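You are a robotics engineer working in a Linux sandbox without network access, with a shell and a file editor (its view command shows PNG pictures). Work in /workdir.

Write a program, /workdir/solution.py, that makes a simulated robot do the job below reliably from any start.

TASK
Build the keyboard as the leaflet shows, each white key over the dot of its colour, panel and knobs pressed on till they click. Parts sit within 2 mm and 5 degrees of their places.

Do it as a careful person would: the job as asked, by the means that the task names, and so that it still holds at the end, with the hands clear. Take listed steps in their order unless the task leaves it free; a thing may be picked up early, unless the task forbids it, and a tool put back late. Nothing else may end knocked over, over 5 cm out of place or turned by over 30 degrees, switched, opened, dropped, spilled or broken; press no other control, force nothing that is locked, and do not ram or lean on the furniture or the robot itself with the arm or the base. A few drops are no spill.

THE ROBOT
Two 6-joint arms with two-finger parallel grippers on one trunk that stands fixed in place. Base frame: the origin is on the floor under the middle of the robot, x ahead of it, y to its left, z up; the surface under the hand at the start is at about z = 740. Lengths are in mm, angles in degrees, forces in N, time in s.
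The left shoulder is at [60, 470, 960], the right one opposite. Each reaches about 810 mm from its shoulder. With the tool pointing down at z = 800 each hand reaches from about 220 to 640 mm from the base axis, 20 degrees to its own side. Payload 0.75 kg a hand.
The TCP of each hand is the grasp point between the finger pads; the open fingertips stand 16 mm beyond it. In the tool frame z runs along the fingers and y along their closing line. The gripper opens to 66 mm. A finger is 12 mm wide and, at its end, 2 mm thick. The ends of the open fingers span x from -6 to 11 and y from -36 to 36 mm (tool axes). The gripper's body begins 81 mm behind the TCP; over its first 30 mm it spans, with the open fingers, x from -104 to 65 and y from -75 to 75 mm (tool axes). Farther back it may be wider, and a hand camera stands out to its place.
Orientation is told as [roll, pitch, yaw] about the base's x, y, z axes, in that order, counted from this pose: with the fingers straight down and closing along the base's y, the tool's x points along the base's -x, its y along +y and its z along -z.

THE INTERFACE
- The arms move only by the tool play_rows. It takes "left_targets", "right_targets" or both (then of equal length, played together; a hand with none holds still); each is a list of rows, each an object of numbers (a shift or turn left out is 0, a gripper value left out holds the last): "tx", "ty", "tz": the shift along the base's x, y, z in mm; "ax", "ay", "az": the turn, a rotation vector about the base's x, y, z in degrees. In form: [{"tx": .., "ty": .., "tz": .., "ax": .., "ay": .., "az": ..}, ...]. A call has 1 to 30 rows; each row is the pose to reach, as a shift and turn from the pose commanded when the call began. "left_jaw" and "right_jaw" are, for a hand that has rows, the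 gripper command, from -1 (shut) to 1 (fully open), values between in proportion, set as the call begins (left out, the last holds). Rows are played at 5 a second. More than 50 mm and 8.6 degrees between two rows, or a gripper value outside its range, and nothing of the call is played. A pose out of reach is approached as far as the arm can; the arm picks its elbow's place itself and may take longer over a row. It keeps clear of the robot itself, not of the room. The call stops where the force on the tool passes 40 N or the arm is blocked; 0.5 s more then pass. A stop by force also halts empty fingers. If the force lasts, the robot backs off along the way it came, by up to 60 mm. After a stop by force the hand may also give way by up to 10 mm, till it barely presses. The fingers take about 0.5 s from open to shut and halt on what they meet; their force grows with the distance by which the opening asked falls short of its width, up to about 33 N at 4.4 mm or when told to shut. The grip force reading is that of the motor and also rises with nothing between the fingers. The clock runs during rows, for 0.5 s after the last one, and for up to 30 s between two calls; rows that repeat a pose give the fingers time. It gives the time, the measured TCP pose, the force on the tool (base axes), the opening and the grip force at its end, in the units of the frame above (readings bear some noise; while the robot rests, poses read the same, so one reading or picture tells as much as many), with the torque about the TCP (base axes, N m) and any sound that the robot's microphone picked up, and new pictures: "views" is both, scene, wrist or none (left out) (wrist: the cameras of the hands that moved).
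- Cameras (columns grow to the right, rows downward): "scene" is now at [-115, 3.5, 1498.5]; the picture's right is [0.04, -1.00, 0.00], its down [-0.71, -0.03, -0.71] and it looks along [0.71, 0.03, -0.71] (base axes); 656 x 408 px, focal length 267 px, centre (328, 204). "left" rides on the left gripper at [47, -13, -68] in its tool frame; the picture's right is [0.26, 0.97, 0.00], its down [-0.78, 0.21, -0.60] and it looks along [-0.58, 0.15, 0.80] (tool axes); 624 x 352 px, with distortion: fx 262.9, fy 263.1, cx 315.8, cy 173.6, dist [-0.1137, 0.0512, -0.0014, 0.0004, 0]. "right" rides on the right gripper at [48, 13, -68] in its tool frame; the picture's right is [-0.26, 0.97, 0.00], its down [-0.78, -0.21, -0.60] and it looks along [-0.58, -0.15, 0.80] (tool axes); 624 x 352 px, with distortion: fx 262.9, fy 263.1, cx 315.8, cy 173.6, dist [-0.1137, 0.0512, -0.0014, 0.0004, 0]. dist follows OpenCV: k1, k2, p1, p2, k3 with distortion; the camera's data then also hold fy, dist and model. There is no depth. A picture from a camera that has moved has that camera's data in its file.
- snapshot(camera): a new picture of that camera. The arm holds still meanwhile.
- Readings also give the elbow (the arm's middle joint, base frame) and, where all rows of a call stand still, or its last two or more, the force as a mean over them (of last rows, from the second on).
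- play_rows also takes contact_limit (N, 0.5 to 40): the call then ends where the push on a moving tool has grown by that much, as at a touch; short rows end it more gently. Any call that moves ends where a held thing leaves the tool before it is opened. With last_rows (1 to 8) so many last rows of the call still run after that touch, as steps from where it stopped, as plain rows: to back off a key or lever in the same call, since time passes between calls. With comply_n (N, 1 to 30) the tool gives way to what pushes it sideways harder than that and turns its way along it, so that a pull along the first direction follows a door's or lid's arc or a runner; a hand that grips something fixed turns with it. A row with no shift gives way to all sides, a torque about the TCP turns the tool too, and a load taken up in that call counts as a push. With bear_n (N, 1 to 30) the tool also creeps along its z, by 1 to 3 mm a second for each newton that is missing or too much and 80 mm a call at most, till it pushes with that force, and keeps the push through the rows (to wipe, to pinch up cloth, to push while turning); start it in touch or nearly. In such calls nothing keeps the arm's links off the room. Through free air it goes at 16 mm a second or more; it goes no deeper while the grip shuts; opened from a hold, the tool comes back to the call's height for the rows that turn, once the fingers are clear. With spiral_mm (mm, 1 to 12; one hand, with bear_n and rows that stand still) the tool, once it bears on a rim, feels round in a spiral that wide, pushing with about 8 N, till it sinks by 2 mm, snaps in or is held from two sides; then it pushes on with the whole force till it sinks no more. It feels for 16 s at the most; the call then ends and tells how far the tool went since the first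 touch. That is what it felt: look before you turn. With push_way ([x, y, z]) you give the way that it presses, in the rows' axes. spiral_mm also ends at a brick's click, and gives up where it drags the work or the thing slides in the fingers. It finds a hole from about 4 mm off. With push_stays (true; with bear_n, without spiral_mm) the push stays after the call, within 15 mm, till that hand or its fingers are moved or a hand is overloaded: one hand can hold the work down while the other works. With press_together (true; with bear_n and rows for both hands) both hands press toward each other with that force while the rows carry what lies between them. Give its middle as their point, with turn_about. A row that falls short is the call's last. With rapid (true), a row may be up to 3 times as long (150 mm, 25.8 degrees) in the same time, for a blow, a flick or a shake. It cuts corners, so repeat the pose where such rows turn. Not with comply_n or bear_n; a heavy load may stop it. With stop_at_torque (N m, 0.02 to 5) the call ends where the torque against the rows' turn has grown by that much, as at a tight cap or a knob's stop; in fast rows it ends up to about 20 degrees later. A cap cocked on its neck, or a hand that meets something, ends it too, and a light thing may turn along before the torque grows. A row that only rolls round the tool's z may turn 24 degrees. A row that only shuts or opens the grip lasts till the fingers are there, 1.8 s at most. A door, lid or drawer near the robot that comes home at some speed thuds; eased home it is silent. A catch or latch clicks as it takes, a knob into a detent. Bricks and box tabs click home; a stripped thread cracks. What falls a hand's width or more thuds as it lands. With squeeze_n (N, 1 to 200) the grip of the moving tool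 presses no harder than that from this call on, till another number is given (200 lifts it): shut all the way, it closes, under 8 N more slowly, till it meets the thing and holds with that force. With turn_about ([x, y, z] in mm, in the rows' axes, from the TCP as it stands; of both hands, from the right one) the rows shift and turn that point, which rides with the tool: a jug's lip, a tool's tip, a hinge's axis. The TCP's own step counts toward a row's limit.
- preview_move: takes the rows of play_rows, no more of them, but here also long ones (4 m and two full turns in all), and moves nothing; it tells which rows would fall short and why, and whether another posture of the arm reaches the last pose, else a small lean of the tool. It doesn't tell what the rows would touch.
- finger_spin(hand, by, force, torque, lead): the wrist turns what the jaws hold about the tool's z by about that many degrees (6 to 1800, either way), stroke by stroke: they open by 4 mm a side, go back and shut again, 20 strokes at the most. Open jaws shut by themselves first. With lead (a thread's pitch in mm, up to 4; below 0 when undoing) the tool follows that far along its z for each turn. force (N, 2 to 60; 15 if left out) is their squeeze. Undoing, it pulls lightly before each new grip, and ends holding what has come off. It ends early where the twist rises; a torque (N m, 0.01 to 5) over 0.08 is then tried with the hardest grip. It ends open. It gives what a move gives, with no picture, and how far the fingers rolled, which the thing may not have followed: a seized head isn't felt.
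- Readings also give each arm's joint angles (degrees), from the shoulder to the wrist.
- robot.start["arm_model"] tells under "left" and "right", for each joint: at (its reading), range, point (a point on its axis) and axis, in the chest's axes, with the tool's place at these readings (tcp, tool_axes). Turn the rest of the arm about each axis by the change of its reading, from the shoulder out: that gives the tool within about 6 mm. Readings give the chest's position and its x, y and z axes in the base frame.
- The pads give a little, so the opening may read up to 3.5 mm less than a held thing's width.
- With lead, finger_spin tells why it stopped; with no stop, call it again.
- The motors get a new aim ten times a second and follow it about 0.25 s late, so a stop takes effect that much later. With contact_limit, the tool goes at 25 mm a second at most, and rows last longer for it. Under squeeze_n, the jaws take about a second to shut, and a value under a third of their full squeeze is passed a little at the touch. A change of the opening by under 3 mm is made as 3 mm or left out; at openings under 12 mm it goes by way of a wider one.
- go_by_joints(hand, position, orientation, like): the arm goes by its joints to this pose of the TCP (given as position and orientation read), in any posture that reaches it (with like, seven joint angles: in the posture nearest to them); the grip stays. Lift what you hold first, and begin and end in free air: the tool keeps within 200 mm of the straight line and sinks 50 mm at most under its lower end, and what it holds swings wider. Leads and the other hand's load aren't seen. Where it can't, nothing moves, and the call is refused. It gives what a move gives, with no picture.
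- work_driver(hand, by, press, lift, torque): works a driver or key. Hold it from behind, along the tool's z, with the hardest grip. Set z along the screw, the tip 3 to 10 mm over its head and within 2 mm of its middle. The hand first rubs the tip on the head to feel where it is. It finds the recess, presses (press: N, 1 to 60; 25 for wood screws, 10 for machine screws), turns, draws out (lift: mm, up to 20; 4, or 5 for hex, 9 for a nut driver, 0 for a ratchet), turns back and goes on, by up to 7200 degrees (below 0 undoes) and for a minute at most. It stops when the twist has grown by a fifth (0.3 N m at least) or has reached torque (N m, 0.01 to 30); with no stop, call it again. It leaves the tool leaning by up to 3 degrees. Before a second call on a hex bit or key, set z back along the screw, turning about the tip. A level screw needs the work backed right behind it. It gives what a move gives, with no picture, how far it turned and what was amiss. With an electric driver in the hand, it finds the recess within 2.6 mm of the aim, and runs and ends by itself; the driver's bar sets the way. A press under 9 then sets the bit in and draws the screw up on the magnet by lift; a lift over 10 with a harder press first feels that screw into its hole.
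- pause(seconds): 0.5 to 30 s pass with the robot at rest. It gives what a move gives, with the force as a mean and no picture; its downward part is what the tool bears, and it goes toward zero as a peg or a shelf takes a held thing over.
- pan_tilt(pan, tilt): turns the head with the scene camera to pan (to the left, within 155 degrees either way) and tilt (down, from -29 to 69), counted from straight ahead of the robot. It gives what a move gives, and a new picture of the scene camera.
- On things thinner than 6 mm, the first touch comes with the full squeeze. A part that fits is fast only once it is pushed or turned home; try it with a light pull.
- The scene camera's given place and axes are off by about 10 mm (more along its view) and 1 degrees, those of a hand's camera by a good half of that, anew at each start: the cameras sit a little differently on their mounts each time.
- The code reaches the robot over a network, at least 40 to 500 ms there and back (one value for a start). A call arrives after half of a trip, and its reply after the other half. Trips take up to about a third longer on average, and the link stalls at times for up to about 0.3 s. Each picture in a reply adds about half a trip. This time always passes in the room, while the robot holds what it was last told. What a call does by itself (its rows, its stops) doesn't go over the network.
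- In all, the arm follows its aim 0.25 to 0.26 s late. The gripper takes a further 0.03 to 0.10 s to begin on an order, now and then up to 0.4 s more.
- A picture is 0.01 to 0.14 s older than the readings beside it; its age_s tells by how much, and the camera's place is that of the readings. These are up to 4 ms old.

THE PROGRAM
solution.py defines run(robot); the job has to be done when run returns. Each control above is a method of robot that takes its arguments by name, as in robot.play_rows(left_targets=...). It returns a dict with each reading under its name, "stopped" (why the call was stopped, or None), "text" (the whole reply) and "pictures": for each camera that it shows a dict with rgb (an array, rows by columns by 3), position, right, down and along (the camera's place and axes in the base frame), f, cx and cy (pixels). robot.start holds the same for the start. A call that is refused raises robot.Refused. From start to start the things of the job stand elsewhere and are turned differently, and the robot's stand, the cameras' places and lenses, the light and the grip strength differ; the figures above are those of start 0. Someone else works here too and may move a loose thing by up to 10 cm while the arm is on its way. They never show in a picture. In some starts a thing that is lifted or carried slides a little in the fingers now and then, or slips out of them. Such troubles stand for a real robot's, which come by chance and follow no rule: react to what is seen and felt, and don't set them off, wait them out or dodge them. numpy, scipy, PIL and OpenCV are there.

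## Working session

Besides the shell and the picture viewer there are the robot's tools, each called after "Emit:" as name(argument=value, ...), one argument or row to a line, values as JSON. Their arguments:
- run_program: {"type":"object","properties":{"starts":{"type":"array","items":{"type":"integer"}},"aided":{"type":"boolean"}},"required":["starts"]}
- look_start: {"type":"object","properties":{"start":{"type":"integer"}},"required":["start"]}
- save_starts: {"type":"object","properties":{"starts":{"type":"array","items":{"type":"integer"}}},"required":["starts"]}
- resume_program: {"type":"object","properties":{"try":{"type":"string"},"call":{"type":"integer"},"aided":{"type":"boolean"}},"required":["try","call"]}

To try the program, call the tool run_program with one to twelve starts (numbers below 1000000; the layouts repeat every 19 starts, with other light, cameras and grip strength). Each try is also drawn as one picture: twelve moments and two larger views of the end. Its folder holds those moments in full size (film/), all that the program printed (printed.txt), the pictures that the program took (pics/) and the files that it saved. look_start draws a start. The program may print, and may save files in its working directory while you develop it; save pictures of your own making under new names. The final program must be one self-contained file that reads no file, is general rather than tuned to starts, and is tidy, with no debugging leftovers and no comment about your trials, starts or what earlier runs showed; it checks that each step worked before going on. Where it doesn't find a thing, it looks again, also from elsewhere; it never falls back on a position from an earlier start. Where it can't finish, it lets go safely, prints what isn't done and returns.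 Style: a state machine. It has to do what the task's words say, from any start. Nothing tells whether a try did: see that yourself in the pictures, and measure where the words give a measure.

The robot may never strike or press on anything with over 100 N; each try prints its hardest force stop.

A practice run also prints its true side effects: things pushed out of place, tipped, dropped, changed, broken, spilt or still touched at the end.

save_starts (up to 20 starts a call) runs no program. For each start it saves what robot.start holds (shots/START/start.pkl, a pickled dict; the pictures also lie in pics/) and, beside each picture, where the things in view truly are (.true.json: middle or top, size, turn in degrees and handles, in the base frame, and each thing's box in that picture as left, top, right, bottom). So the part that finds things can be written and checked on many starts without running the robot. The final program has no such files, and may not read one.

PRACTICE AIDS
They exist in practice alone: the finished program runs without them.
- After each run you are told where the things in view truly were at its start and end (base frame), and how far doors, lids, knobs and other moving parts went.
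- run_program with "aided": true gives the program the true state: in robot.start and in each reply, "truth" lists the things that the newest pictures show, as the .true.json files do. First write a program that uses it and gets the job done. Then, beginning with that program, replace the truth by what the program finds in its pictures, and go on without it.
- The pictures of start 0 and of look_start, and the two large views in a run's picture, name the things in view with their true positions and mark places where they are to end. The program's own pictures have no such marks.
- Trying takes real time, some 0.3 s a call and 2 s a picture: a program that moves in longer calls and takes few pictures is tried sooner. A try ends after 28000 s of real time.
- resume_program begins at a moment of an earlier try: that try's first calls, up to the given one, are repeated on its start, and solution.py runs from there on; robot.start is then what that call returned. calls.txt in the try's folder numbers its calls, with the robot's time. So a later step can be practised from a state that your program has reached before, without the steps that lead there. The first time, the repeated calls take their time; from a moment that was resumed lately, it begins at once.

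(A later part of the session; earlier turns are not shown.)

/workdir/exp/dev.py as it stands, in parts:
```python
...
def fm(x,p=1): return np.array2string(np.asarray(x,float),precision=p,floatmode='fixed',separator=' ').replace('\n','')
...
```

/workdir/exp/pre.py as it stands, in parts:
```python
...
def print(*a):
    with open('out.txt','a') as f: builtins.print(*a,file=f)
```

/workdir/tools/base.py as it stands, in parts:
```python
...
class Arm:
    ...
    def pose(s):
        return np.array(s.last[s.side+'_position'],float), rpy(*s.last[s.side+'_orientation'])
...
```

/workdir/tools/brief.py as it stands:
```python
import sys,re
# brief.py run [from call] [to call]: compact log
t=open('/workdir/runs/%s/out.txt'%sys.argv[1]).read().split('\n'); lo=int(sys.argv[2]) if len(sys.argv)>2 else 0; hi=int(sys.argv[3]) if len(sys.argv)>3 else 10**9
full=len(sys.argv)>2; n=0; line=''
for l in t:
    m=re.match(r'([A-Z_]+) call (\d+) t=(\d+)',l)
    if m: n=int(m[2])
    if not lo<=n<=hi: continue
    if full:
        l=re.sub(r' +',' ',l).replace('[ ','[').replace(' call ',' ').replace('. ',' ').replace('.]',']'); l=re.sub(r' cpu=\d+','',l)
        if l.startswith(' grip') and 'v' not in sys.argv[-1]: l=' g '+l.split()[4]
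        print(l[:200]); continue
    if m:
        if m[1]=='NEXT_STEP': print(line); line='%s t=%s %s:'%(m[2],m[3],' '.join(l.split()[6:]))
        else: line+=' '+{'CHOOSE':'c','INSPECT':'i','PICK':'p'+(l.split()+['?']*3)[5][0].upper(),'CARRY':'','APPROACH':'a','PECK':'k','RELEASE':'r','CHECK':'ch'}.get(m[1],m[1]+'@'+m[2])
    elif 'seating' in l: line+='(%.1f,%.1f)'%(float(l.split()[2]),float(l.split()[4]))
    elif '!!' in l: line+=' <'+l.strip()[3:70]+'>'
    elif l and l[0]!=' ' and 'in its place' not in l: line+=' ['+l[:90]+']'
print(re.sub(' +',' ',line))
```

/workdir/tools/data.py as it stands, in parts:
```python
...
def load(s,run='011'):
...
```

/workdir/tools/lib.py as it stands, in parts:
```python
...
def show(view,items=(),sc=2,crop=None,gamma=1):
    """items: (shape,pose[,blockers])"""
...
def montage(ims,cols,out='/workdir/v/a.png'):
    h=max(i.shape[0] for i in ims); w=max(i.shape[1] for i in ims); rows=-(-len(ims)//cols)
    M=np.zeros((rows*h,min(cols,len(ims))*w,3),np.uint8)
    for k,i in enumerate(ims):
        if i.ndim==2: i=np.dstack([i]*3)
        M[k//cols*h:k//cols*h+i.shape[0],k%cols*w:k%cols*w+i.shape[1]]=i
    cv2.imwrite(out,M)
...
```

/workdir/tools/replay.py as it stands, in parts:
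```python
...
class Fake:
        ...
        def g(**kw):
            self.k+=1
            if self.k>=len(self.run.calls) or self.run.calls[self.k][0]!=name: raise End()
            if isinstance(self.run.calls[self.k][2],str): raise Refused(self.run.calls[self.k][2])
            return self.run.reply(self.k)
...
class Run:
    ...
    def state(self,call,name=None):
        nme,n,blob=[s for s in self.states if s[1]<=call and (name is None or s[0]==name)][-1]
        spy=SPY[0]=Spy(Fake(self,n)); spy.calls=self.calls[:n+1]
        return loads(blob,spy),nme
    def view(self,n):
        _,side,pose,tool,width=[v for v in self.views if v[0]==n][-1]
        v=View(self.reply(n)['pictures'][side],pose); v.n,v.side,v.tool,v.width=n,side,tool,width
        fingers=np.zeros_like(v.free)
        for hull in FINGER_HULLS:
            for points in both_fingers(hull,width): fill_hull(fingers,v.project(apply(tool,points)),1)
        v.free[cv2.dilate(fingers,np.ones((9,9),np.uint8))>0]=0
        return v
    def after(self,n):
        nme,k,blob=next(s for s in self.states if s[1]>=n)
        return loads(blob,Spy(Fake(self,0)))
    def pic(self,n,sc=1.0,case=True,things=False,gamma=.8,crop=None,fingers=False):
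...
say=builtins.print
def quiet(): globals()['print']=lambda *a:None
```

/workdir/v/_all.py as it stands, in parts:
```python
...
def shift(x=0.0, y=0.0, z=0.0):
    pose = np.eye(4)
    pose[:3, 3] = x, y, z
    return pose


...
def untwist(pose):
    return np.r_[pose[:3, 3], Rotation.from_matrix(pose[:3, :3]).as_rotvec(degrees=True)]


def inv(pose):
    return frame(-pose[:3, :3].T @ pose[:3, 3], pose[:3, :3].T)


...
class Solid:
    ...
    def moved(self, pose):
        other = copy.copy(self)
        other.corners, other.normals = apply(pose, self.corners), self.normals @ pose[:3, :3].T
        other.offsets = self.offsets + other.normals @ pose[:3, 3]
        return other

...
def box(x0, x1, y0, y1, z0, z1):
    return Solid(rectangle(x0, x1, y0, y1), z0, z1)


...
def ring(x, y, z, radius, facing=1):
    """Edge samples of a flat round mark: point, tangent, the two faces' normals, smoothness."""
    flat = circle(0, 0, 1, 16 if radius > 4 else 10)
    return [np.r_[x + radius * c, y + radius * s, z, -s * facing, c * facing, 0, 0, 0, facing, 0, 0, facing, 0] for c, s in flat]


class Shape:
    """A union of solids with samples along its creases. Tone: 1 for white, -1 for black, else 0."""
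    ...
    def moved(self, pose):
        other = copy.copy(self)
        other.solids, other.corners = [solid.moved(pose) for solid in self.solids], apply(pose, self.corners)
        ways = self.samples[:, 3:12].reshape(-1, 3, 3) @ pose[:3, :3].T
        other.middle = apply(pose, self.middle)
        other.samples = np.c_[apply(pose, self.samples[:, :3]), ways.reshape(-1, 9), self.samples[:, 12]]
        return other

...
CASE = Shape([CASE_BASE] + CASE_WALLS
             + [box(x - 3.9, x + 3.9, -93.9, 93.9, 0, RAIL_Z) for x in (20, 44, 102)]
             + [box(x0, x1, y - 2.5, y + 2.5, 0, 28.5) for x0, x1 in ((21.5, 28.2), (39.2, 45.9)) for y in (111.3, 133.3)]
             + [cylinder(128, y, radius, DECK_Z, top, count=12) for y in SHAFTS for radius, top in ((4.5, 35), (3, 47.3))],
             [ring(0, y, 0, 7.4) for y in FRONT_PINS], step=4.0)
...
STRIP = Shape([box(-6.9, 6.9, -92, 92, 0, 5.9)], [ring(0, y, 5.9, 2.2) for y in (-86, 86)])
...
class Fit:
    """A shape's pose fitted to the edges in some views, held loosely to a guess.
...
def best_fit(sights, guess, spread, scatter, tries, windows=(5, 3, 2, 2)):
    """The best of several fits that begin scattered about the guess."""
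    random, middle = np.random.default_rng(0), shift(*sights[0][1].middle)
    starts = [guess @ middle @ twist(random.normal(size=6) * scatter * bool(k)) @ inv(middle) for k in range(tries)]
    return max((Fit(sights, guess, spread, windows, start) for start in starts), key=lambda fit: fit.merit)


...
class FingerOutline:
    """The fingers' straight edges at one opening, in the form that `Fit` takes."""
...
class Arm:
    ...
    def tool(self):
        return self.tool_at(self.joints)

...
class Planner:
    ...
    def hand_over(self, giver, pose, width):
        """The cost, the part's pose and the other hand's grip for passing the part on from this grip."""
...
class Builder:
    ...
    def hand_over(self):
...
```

View /workdir/v/a.png

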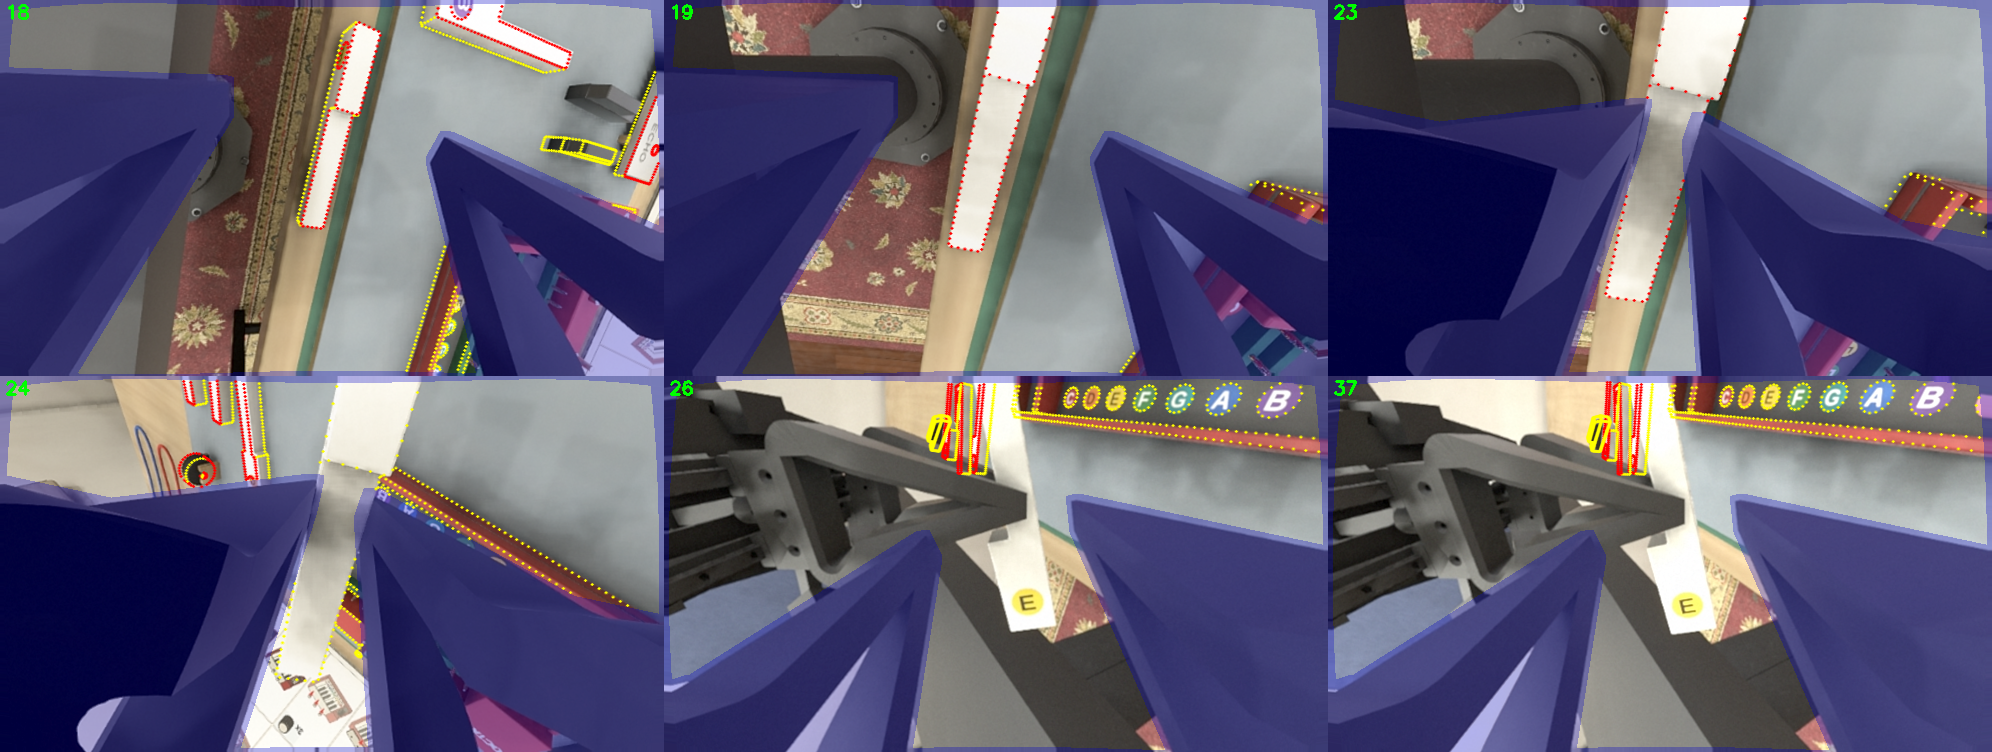

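```bash
cd /workdir/tools; cat > t.py <<'E'
from replay import *
import replay
quiet()
ims=[]
for d,n in (('017_start18',23),('017_start18',34),('017_start14',51)):
    R=Run(d); b,_=R.state(n,'hand_over'); keep=replay.best_fit; got=[]
    def bf(sights,guess,*a,**k):
        f=keep(sights,guess,*a,**k); got.append((sights,guess,f)); return f
    replay.best_fit=bf; g=b.plan[1]; giver=b.arm
    b.close_on=lambda *a:1/0
    try: b.hand_over()
    except ZeroDivisionError: pass
    replay.best_fit=keep
    (v,shape,_),guess,f=got[-1][0][0],got[-1][1],got[-1][2]
    say(d,n,'share %.2f'%f.share,untwist(inv(guess)@f.pose),'site',g['site'][:3,3],'open',g['opening'],'giver',giver.joints)
    ims+=[show(v,[(shape,guess),(FingerOutline(giver.width),giver.tool)],sc=1.4),show(v,[(shape,f.pose)],sc=1.4)]
montage(ims,2)
E
python3 t.py
```

```text
Traceback (most recent call last):
  File "/workdir/tools/t.py", line 11, in <module>
    try: b.hand_over()
         ~~~~~~~~~~~^^
  File "/workdir/exp/dev.py", line 78, in g
    STATES.append((name,SPY[0].n,dumps(self)))
                                 ~~~~~^^^^^^
  File "/workdir/exp/dev.py", line 27, in dumps
    f=io.BytesIO(); Pk(f).dump(o); return f.getvalue()
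                    ~~~~~~~~~~^^^
_pickle.PicklingError: Can't pickle <function <lambda> at 0x7f431d8da340>: attribute lookup <lambda> on __main__ failed
```

```bash
cd /workdir/tools; sed -i 's/b.close_on=lambda/Builder.close_on=lambda/' t.py; python3 t.py
```

```text
Traceback (most recent call last):
  File "/workdir/tools/t.py", line 14, in <module>
    (v,shape,_),guess,f=got[-1][0][0],got[-1][1],got[-1][2]
                        ~~~^^^^
IndexError: list index out of range
```

```bash
cd /workdir/tools; sed -i 's/replay\.best_fit/lib.best_fit/g; s/^import replay/import lib/' t.py; python3 t.py
```

```text
017_start18 23 share 0.82 [ 2.59 -2.51  3.15  0.39 -0.48 -0.16] site [26.   -5.04 10.95] open 24.950000000000003 giver [59.23 30.64 86.97 17.51 27.53 52.44]
017_start18 34 share 0.86 [ 1.81 -1.73  5.01 -0.11 -0.8  -0.05] site [26.   -5.04 10.95] open 24.950000000000003 giver [59.02 31.54 86.38 17.66 27.94 52.18]
017_start14 51 share 0.88 [-2.74  1.31 -1.02  1.43 -0.66  0.41] site [ 4.    0.   10.95] open 35.0 giver [ 74.26  33.37  90.14 -68.26  43.27 -99.53]
```

View /workdir/v/a.png

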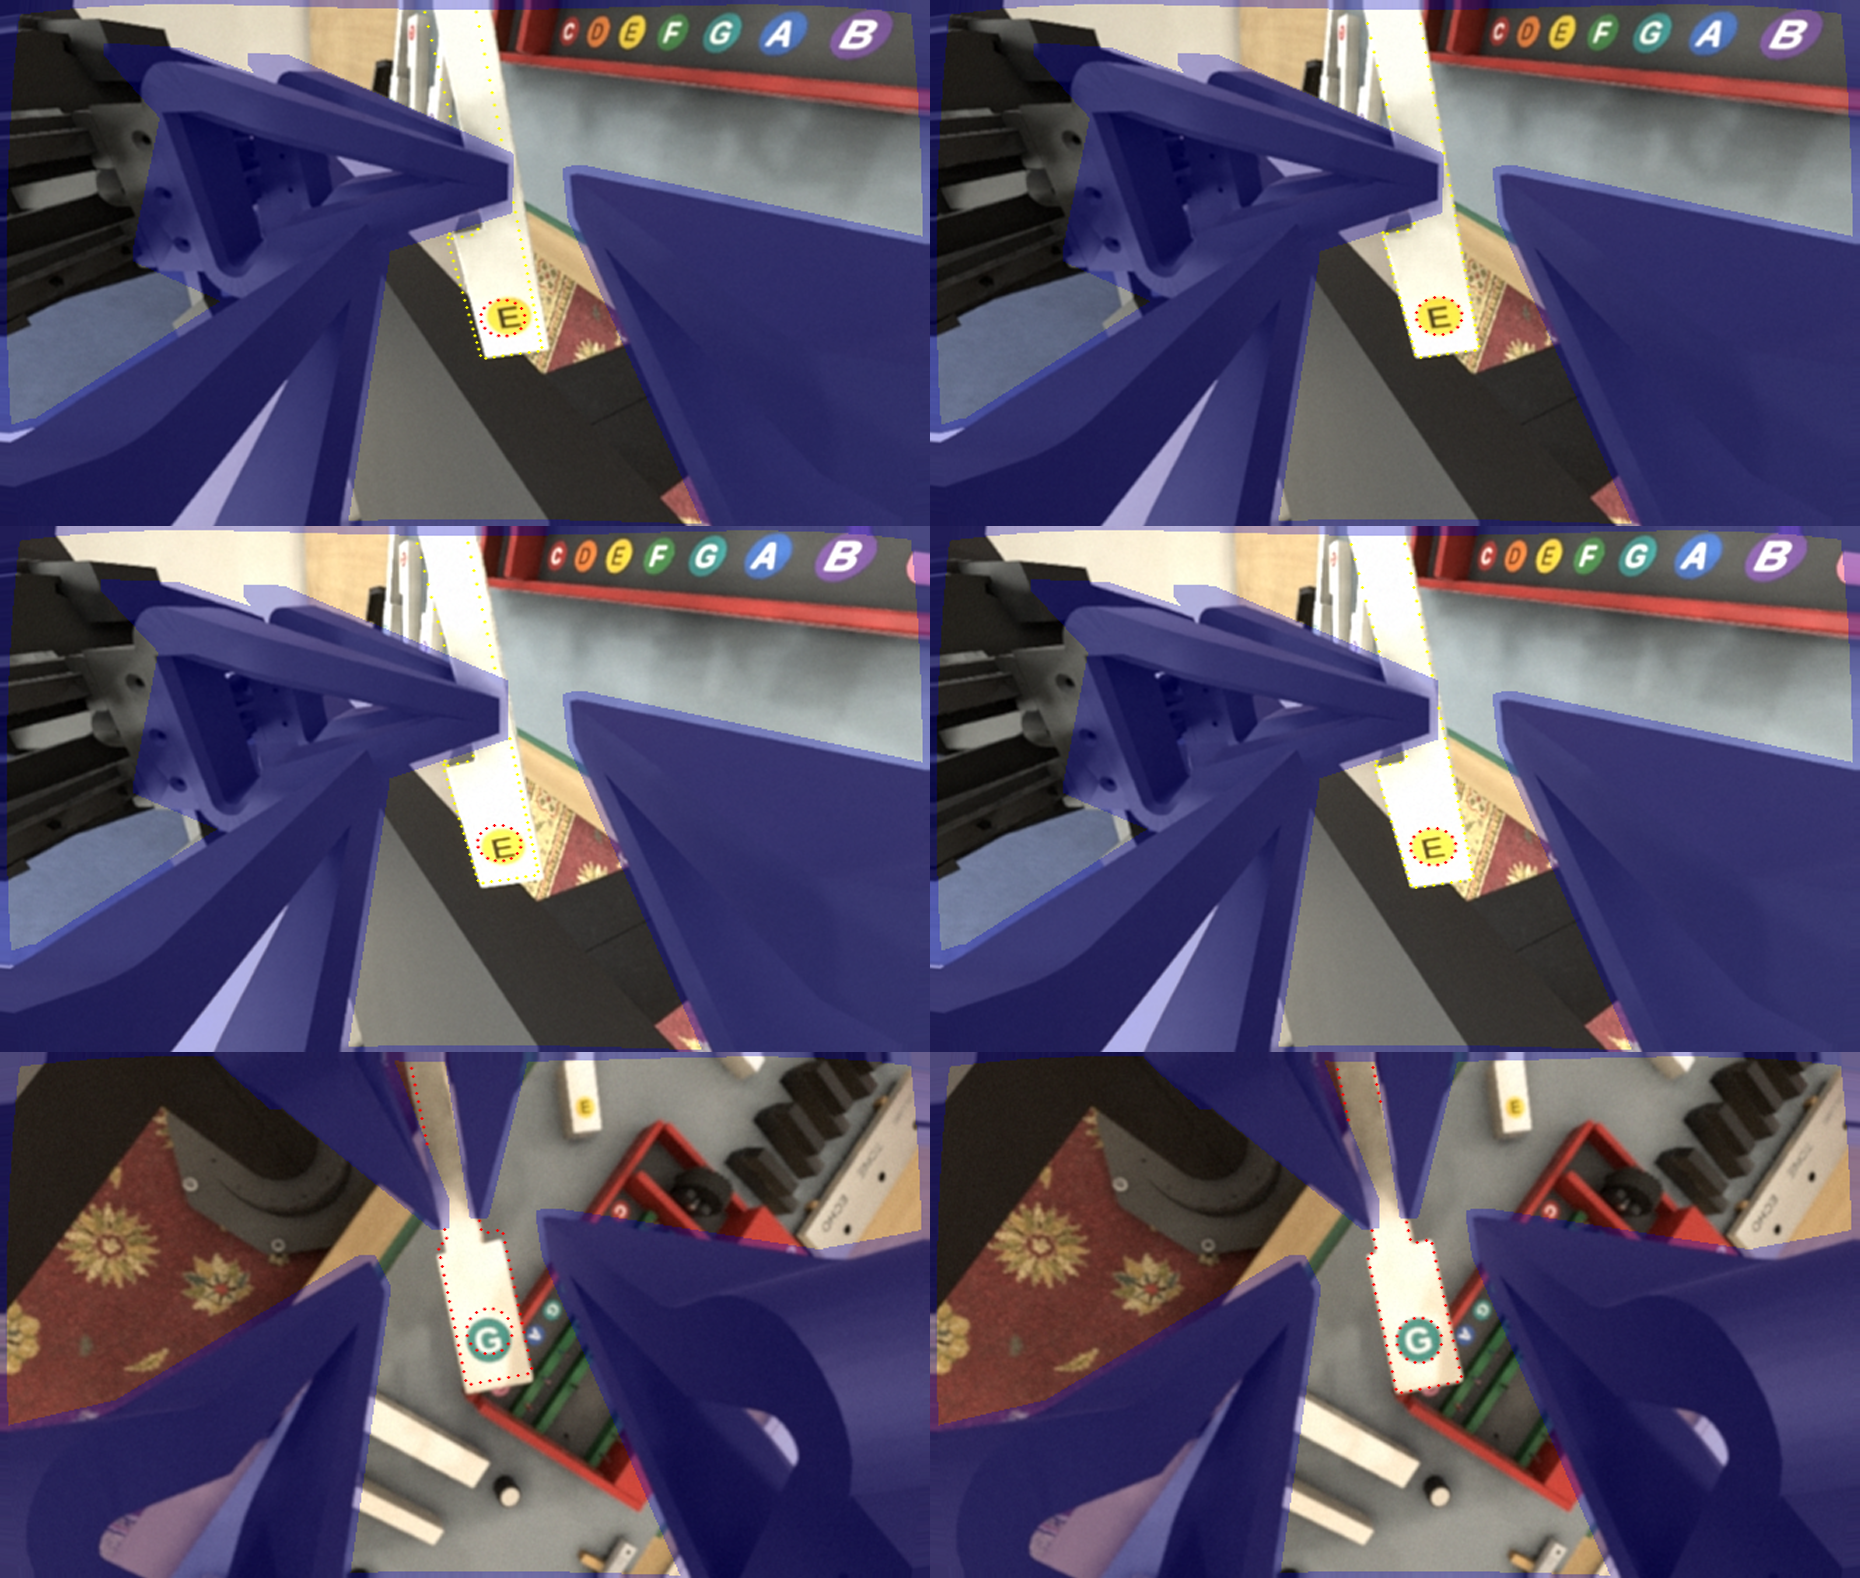

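```bash
cd /workdir; python3 tools/brief.py 017_start13 17 60 | cut -c1-150; python3 - <<'E'
import pickle
L=pickle.load(open('runs/017_start13/log.pkl','rb')); print([(v[0],v[1][0]) for v in L['views']][14:40])
E
```

```text
NEXT_STEP 17 t=86 left contact strip
CHOOSE 17 t=86 left contact strip
 -> right strip [192 -227 -1 -1 -0 -0] cost 0.6 fit 0.2 site [0.0 0.0 3.2] lean 11 open 27
INSPECT 18 t=94 right contact strip
 observe 19 right gone: [] new: []
 measure 19 20 True strip [-1.3 -2.0 -1.2 0.9 0.2 0.2] at [190.4 -228.6 -2.4 -0.1 0.0 0.0]
 -> right strip [190 -229 -2 -0 0 0] cost 0.6 fit 0.2 site [0.0 0.0 3.2] lean 12 open 27
PICK 20 t=105 right contact strip
 sink 22 drop 11.0 miss [1.12 -1.66 1.69] [-0.4 -0.1 -0.1] q [2 61 45 10 76 92] F [1.7, -0.6, 2.1]
 g 12.3
 held 24 share 0.67 change [-1.6 0.2 -0.1 -0.0 -0.0 -0.0]
CARRY 24 t=114 right contact strip
APPROACH 24 t=114 right contact strip
 held 25 share 0.94 change [0.0 0.0 0.0 0.0 -0.0 -0.0]
 case 25 [0.10 -0.56 -0.35 -0.10 -0.37 0.01]
PECK 25 t=118 right contact strip
 sink 28 drop 13.5 miss [0.70 -0.10 4.78] [-0.1 0.0 -0.1] q [28 46 72 10 59 115] F [-2.7, -2.5, 12.4]
 held 28 share 0.89 change [-0.0 0.1 -0.1 -0.0 -0.0 -0.0]
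 case 28 [0.24 0.11 -0.02 -0.04 0.05 -0.03]
 seating aside 0.47 rise 6.38 [0.36 -0.16 6.31 0.06 -0.13 0.07]
PECK 29 t=127 right contact strip
 sink 31 drop 13.5 miss [2.70 0.01 4.64] [-0.2 0.1 -0.2] q [28 47 72 10 59 115] F [3.1, -0.8, 13.7]
 held 31 share 0.90 change [-0.1 0.0 0.0 0.0 -0.0 -0.0]
 case 31 [-0.19 -0.34 -0.15 0.06 0.01 0.04]
 seating aside 2.98 rise 6.41 [2.86 0.29 6.30 0.09 -0.25 0.09]
PECK 32 t=134 right contact strip
 sink 34 drop 13.5 miss [-0.90 -0.21 5.23] [0.4 0.0 -0.2] q [28 47 72 10 60 115] F [-7.2, -5.0, 11.0]
 held 34 share 0.90 change [0.0 -0.0 0.0 0.0 0.0 0.0]
 case 34 [0.06 0.32 0.34 -0.01 0.08 -0.07]
 seating aside 0.69 rise 6.55 [-0.11 -0.39 6.51 0.03 0.27 0.37]
PECK 35 t=140 right contact strip
 sink 37 drop 13.5 miss [0.50 0.16 4.81] [-0.0 -0.1 -0.4] q [28 46 72 10 59 115] F [-1.4, -2.6, 9.7]
 held 37 share 0.90 change [0.3 0.0 -0.0 -0.0 -0.0 0.1]
 case 37 [0.02 0.20 -0.19 0.03 -0.05 0.04]
 seating aside 1.06 rise 6.59 [-0.44 0.26 6.43 -0.12 -0.07 0.45]
PECK 38 t=147 right contact strip
 sink 40 drop 13.5 miss [1.34 -0.36 4.75] [-0.1 -0.1 -0.1] q [28 47 72 10 59 116] F [0.9, -1.7, 11.8]
 held 40 share 0.90 change [-0.2 0.0 -0.0 0.0 0.0 -0.0]
 case 40 [-0.05 -0.11 -0.10 -0.06 -0.03 0.02]
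 seating aside 1.45 rise 6.37 [1.37 0.44 6.31 -0.05 -0.12 -0.01]
PECK 41 t=153 right contact strip
 sink 43 drop 13.5 miss [1.20 0.61 4.56] [-0.3 0.1 0.2] q [28 46 72 10 59 116] F [-0.5, -1.5, 14.2]
 held 43 share 0.90 change [-0.3 -0.0 0.0 0.0 0.0 -0.1]
 case 43 [0.26 0.11 -0.31 -0.01 0.05 -0.05]
 seating aside 1.45 rise 6.63 [0.93 -0.65 6.44 0.14 -0.28 -0.29]
PECK 44 t=160 right contact strip
 sink 46 drop 13.5 miss [3.53 1.25 14.53] [-0.6 0.5 0.1] q [28 46 71 10 60 116] F [-3.9, -5.9, 20.8]
 held 46 share 0.96 change [-1.7 0.1 -0.6 0.0 -6.2 -0.8]
 case 46 [-0.07 0.07 0.23 0.08 -0.12 0.01]
 seating aside 6.28 rise 23.52 [5.07 0.57 15.03 6.63 -0.44 -0.99]
PECK 47 t=166 right contact strip
 sink 49 drop 13.5 miss [3.59 2.98 7.85] [-0.9 0.7 -0.2] q [31 48 68 3 63 121] F [2.8, -0.3, 8.1]
 held 49 share 0.97 change [-1.2 0.0 -0.1 0.0 -7.4 0.7]
 case 49 [0.05 -0.08 0.21 -0.05 0.02 0.13]
 seating aside 3.49 rise 19.35 [2.06 1.47 9.01 8.10 -0.87 0.70]
PECK 50 t=172 right contact strip
 sink 52 drop 13.5 miss [0.63 0.83 7.52] [-0.4 0.4 0.1] q [33 51 62 -4 70 127] F [-3.9, -2.6, 10.4]
 held 52 share 0.94 change [-1.5 0.3 -1.2 -0.0 -7.5 -0.1]
 case 52 [-0.23 -0.02 -0.16 -0.02 -0.04 -0.08]
 seating aside 1.34 rise 18.00 [-0.93 0.58 7.92 7.89 -0.38 -0.08]
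PECK 53 t=179 right contact strip
 sink 55 drop 13.5 miss [2.13 1.49 7.25] [-0.4 0.3 -0.0] q [36 56 52 -10 80 131] F [2.7, 2.3, 13.5]
 held 55 share 0.91 change [2.2 -0.4 1.3 -0.0 -8.0 -0.3]
 case 55 [0.47 -0.27 -0.18 0.04 -0.10 0.12]
 seating aside 5.13 rise 20.65 [3.58 3.64 10.07 8.29 -0.34 -0.28]
PECK 56 t=185 right contact strip
CARRY 56 t=185 right contact strip
STAGE 56 t=185 right contact strip
 sink 58 drop 4.0 miss [0.18 -0.25 -0.37] [-0.1 0.3 0.0] q [38 35 101 -14 61 154] F [1.2, 1.8, 6.6]
 g 25.6
CHOOSE 60 t=196 right contact strip
 -> right strip [-68 -86 -11 -0 -0 -15] cost 0.3 fit 0.2 site [0.0 0.0 3.2] lean 0 open 27
INSPECT 60 t=196 right contact strip
 observe 62 right gone: ['knob'] new: []
 measure 62 63 True strip [-0.1 8.8 0.0 -0.1 -0.0 -0.0] at [-65.8 -77.5 -10.5 -0.1 0.0 -15.0]
 -> right strip [-66 -77 -10 -0 0 -15] cost 0.3 fit 0.2 site [0.0 0.0 3.2] lean 0 open 27

[(19, 'r'), (20, 'r'), (24, 'r'), (25, 'r'), (28, 'r'), (31, 'r'), (34, 'r'), (37, 'r'), (40, 'r'), (43, 'r'), (46, 'r'), (49, 'r'), (52, 'r'), (55, 'r'), (62, 'r'), (63, 'r'), (67, 'r'), (68, 'r'), (70, 'r'), (75, 'r'), (78, 'r'), (82, 'r'), (85, 'r'), (89, 'r'), (92, 'r'), (95, 'r')]
```

```bash
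cd /workdir; python3 - <<'E'
import sys; sys.path.insert(0,'tools')
from replay import *
R=Run('017_start13'); R0=Run('017_start0')
montage([R.pic(20,1.5,things=True),R.pic(25,1.5),R.pic(28,1.5),R.pic(31,1.5),R0.pic(47,1.5),R0.pic(49,1.5)],2)
E
```

```text
(no output)
```

View /workdir/v/a.png

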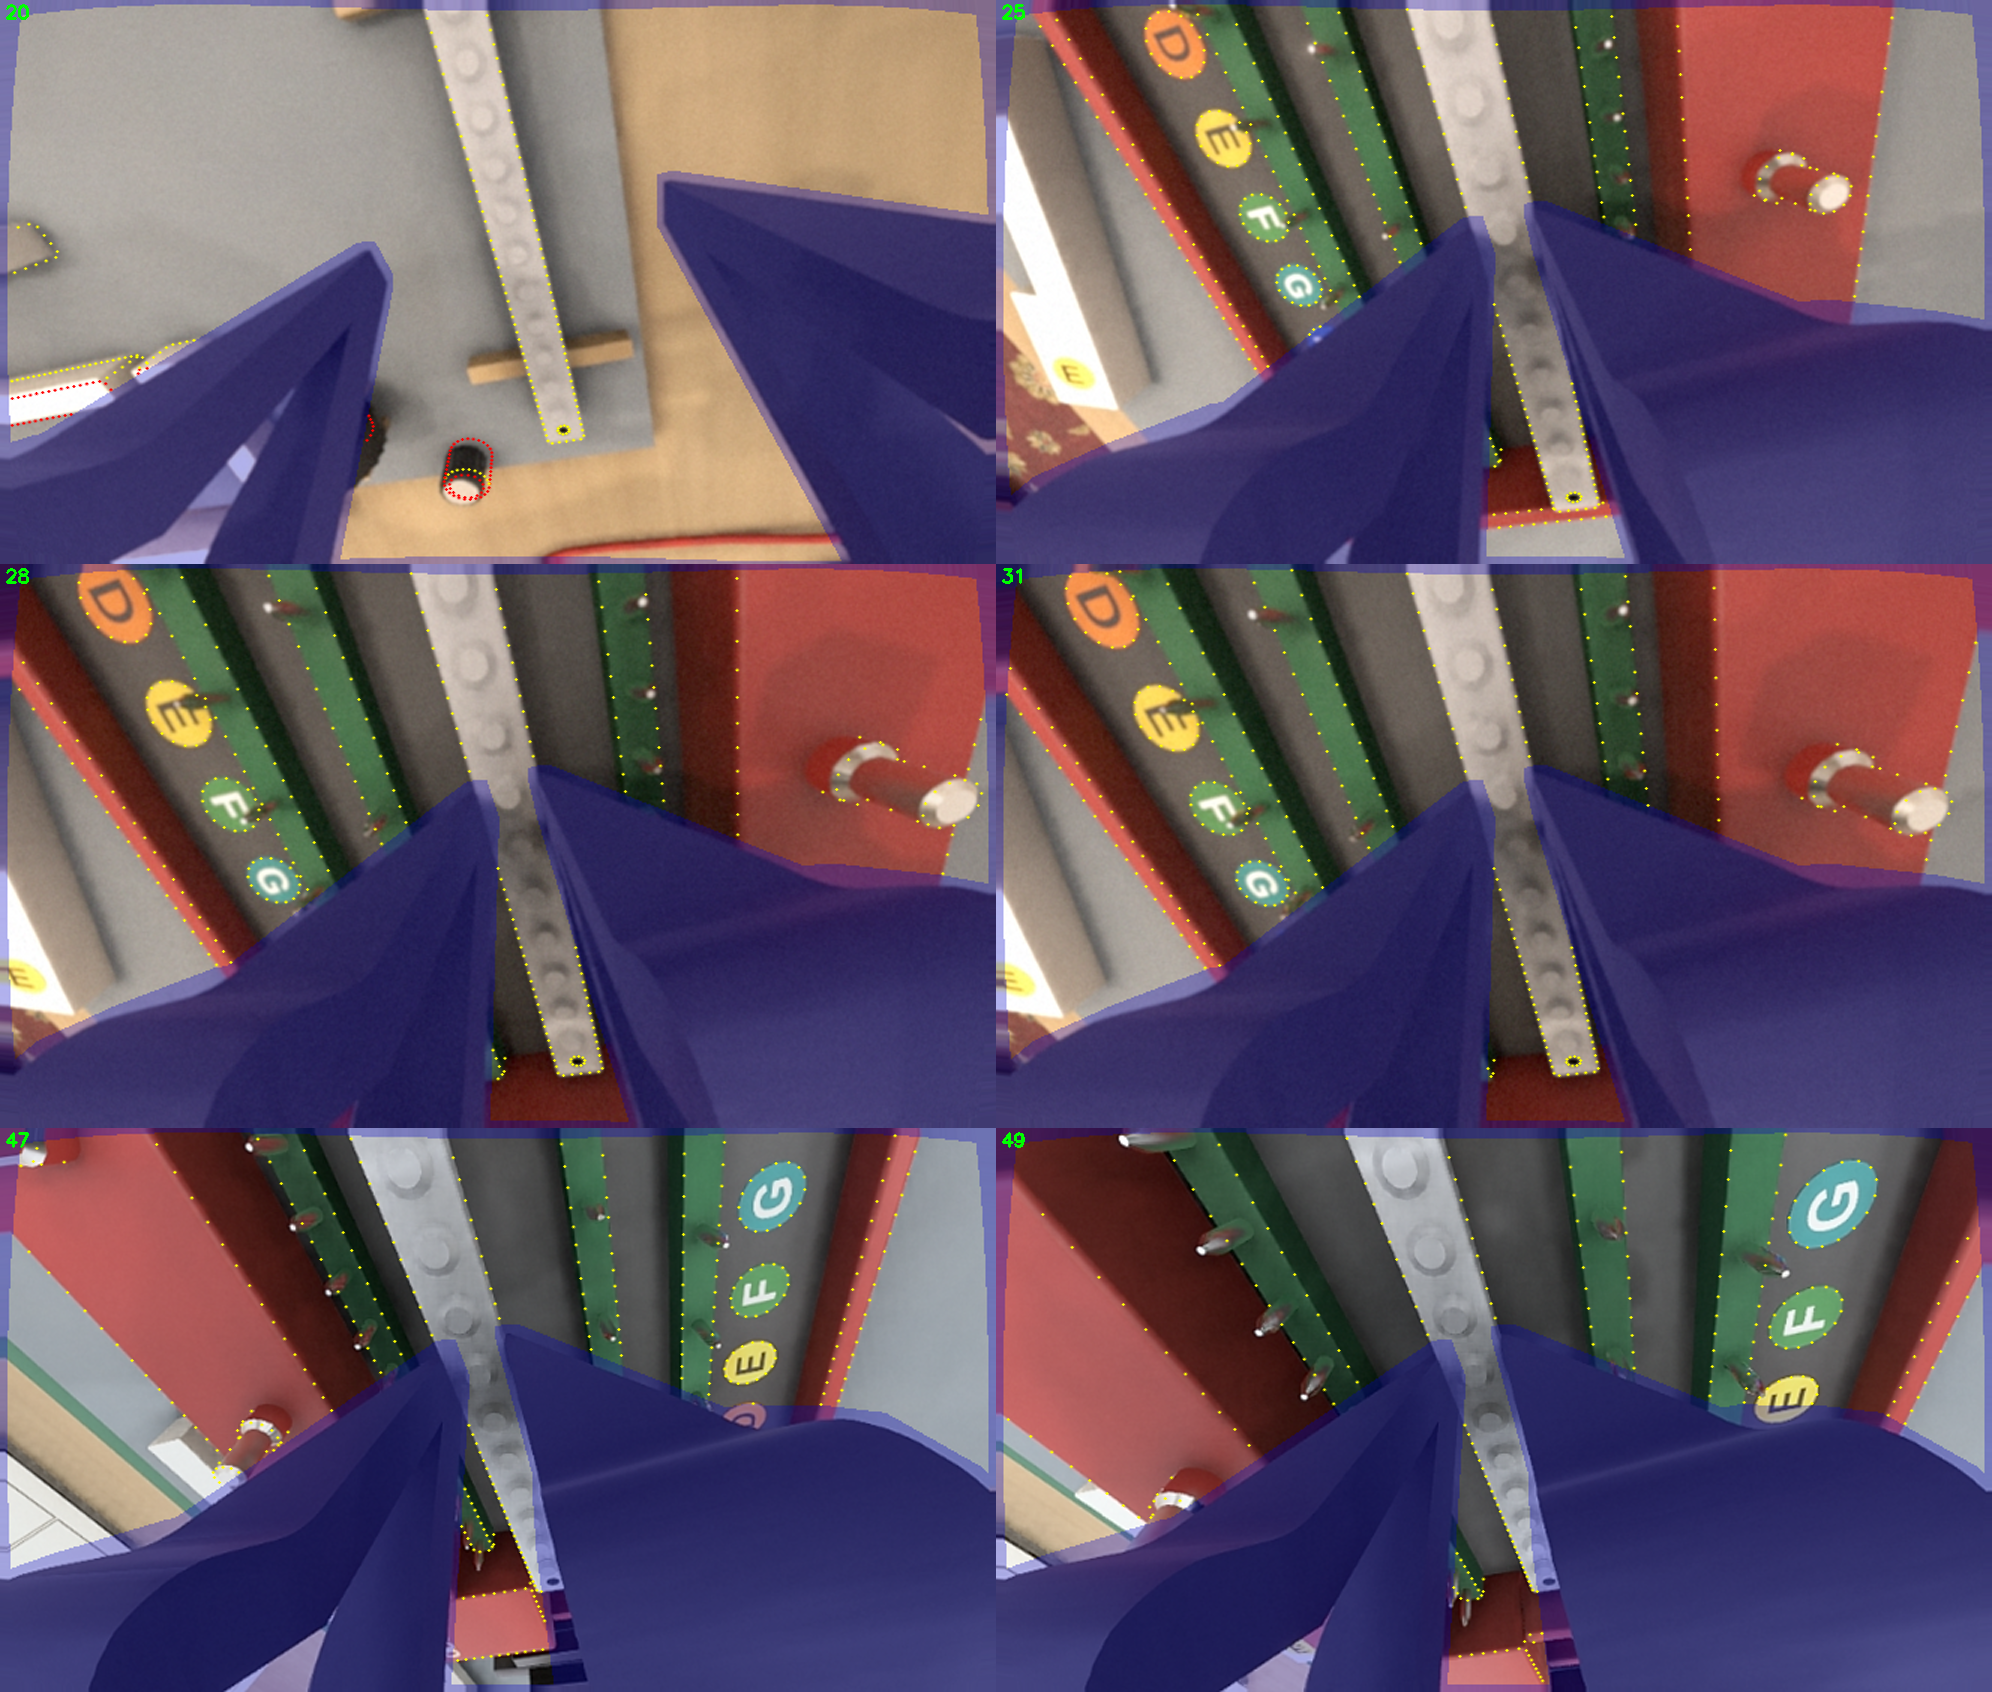

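```bash
cd /workdir/tools; cat > t.py <<'E'
from replay import *
quiet()
ims=[]
def domed(pitch,r,z,base=None):
    s=Shape([box(-6.9, 6.9, -92, 92, 0, 5.9)], [ring(0, y, 5.9, 2.2) for y in (-86, 86)]+[ring(0,pitch*k,z,r) for k in range(-6,7)])
    return s
H={(d,ns[0]):(site,g) for d,ns,name,site,g,sk,side in pickle.load(open('/workdir/v/held.pkl','rb')) if name=='strip'}
say(list(H))
for d,n0,ns in (('017_start13',24,(24,25,28)),('017_start0',46,(46,47,49)),('017_start13',67,(67,68,70)),('017_start13',136,(136,))):
    R=Run(d); site,g=H[d,n0]
    for n in ns:
        v=R.view(n); S=domed(13,2.7,8.5).moved(inv(site))
        sp=np.array([2,.3,1.2,.1,.6,.8])
        f=best_fit([(v,S,())],v.tool@g[0],sp,sp*.6,10)
        say(d,n,'%.2f %.2f'%(f.share,f.ends),untwist(inv(v.tool@g[0])@f.pose))
        if n==ns[min(1,len(ns)-1)]: ims.append(show(v,[(S,f.pose)],sc=3,crop=(260,0,430,376)))
montage(ims,4)
E
python3 t.py
```

```text
[('017_start0', 46), ('017_start13', 24), ('017_start13', 67), ('017_start13', 136)]
017_start13 24 0.46 0.43 [ 0.84  0.27 -0.42 -0.02  0.23  0.04]
017_start13 25 0.58 0.43 [ 0.91  0.25 -0.22 -0.02  0.05 -0.02]
017_start13 28 0.60 0.43 [ 0.84  0.35 -0.44 -0.04  0.03 -0.03]
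017_start0 46 0.78 0.70 [-0.29 -0.41 -0.58  0.04 -0.43  0.09]
017_start0 47 0.70 0.61 [-0.3  -0.41 -0.57  0.04 -0.49  0.09]
017_start0 49 0.77 0.66 [-0.24 -0.43 -0.66  0.05 -0.61  0.12]
017_start13 67 0.51 0.38 [-0.3  -0.27 -1.3   0.03 -1.25 -0.25]
017_start13 68 0.57 0.43 [-0.55 -0.17 -0.83  0.02 -0.04 -0.38]
017_start13 70 0.36 0.26 [ 0.32  0.21  0.75 -0.01  1.24  1.46]
017_start13 136 0.41 0.31 [ 3.55 -0.23 -0.32  0.02  0.09 -0.26]
```

View /workdir/v/a.png

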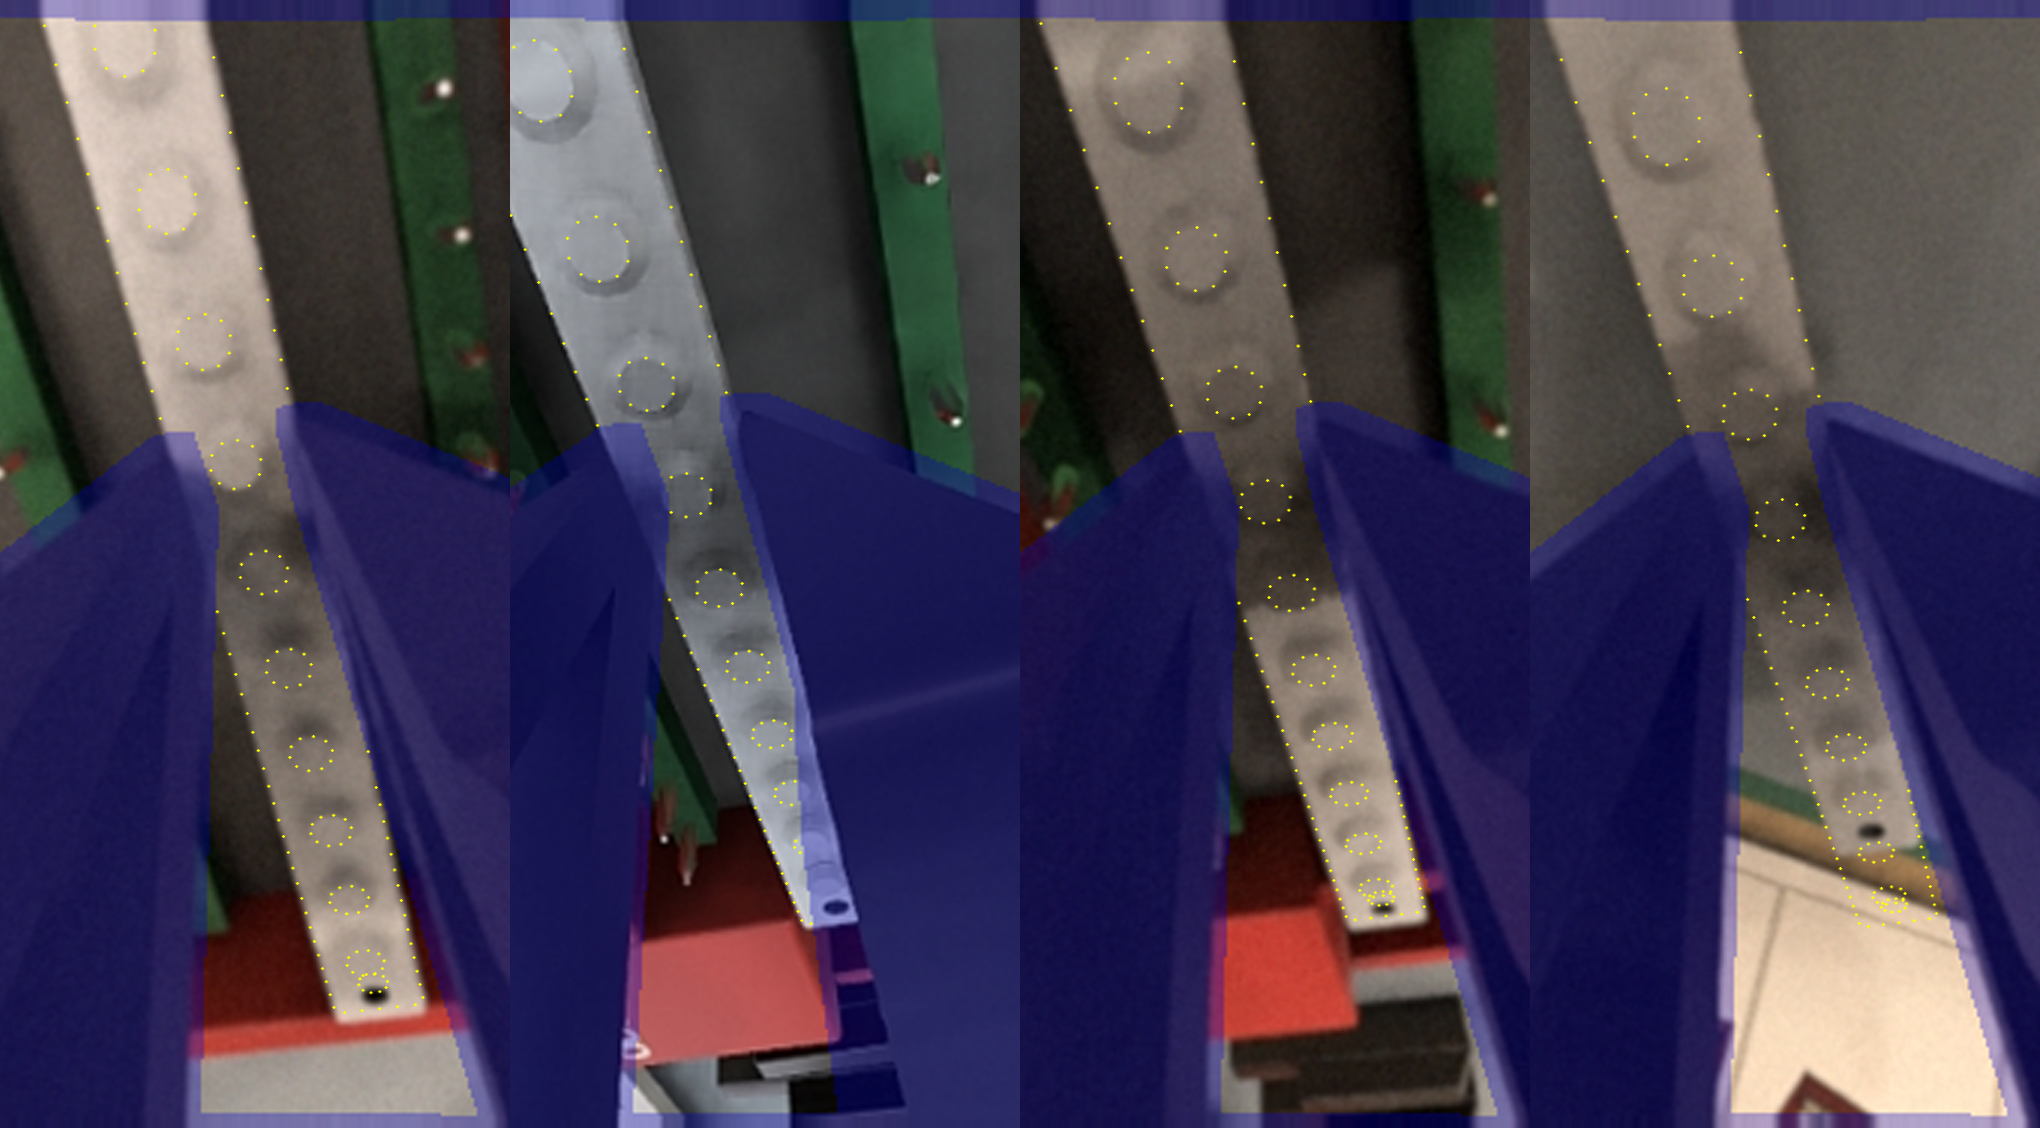

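```bash
cd /workdir/tools; cat > t.py <<'E'
from replay import *
quiet()
R=Run('017_start0'); vs=[]
for n in (52,60,62,79,81,84,91,93,96,115,117,120,127,129,138,141,160):
    if not any(v[0]==n for v in R.views): continue
    v=R.view(n); b=R.after(n); a=b.arms[v.side=='right']
    bl=[(s,b.case) for s in [CASE]+b.bench.fitted[1:]]+([(a.load.shape,v.tool@a.load.held)] if a.load else [])
    v.pose=inv(b.case)@v.pose
    vs.append((v,[(s,inv(b.case)@p) for s,p in bl]))
say([(v.n,fm(v.pose[:3,3],0)) for v,_ in vs])
def only(marks):
    s=Shape([box(-6.9,6.9,-92,92,0,5.9)],marks); s.samples=np.array([r for m in marks for r in m]); return s
P=shift(73,1.2,0)
for y in [-86,86]+[13*k for k in range(-6,7)]:
    s=only([ring(0,0,0,2.2 if abs(y)==86 else 2.7)]); s.solids=[]
    g=P@shift(0,y,5.9 if abs(y)==86 else 8.5)
    f=Fit([(v,s,bl) for v,bl in vs],g,(2,2,2,.01,.01,.01),(3,2,2,2))
    say(y,'n %.0f share %.2f'%(f.count,f.share),f.pose[:3,3]-(73,y,0),np.sqrt(np.diag(np.linalg.inv(f.information[:3,:3]+1e-3*np.eye(3)))))
f=Fit([(v,STRIP,bl) for v,bl in vs],P,(2,2,2,1,1,1),(3,2,2,2)); say(untwist(f.pose),f.share)
E
python3 t.py; grep -i -m3 "strip" ../runs/017_start0/printed.txt; tail -5 ../runs/017_start0/calls.txt | cut -c1-200
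```

```text
[(52, '[ 56. -42. 111.]'), (60, '[ 54.  95. 140.]'), (62, '[ 59.  94. 133.]'), (79, '[ 66.  72. 137.]'), (81, '[ 67.  73. 116.]'), (84, '[ 66.  73. 148.]'), (91, '[ 66.  41. 138.]'), (93, '[ 67.  43. 112.]'), (96, '[ 67.  44. 142.]'), (115, '[ 66.  13. 137.]'), (117, '[ 67.  15. 110.]'), (120, '[ 66.  15. 140.]'), (127, '[ 67.  -0. 135.]'), (129, '[ 68.   2. 120.]'), (138, '[ 68.   1. 118.]'), (141, '[ 67.   0. 148.]')]
-86 n 69 share 0.83 [ 0.15 -0.58  6.2 ] [0.04 0.15 0.17]
86 n 9 share 0.94 [-0.25  0.68  6.01] [0.91 7.11 5.79]
-78 n 87 share 0.79 [0.11 1.3  8.2 ] [0.03 0.13 0.17]
-65 n 87 share 0.82 [0.05 1.11 8.38] [0.03 0.12 0.16]
-52 n 100 share 0.81 [0.   0.88 8.59] [0.03 0.1  0.14]
-39 n 106 share 0.80 [-0.03  0.72  8.83] [0.03 0.07 0.11]
-26 n 113 share 0.79 [-0.03  0.2   8.45] [0.03 0.06 0.1 ]
-13 n 113 share 0.79 [-0.1  -0.05  8.59] [0.03 0.05 0.1 ]
0 n 95 share 0.77 [-0.13 -0.31  8.64] [0.03 0.05 0.11]
13 n 30 share 0.36 [0.43 0.98 6.21] [0.06 0.06 0.15]
26 n 26 share 0.42 [0.34 0.86 6.17] [0.07 0.06 0.16]
39 n 18 share 0.38 [0.34 0.67 6.42] [0.08 0.08 0.2 ]
52 n 21 share 0.35 [-0.06  0.36  6.77] [0.08 0.1  0.18]
65 n 15 share 0.45 [0.1  0.2  6.82] [0.1  0.11 0.23]
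78 n 17 share 0.26 [0.94 1.41 8.65] [0.09 0.24 0.36]
[72.6  -0.63  0.31  0.26  2.58  0.2 ] 0.9050090154464356
448 1421.7 s play_rows
449 1423.4 s play_rows
450 1426.7 s play_rows
451 1431.1 s play_rows
452 1436.8 s play_rows
```

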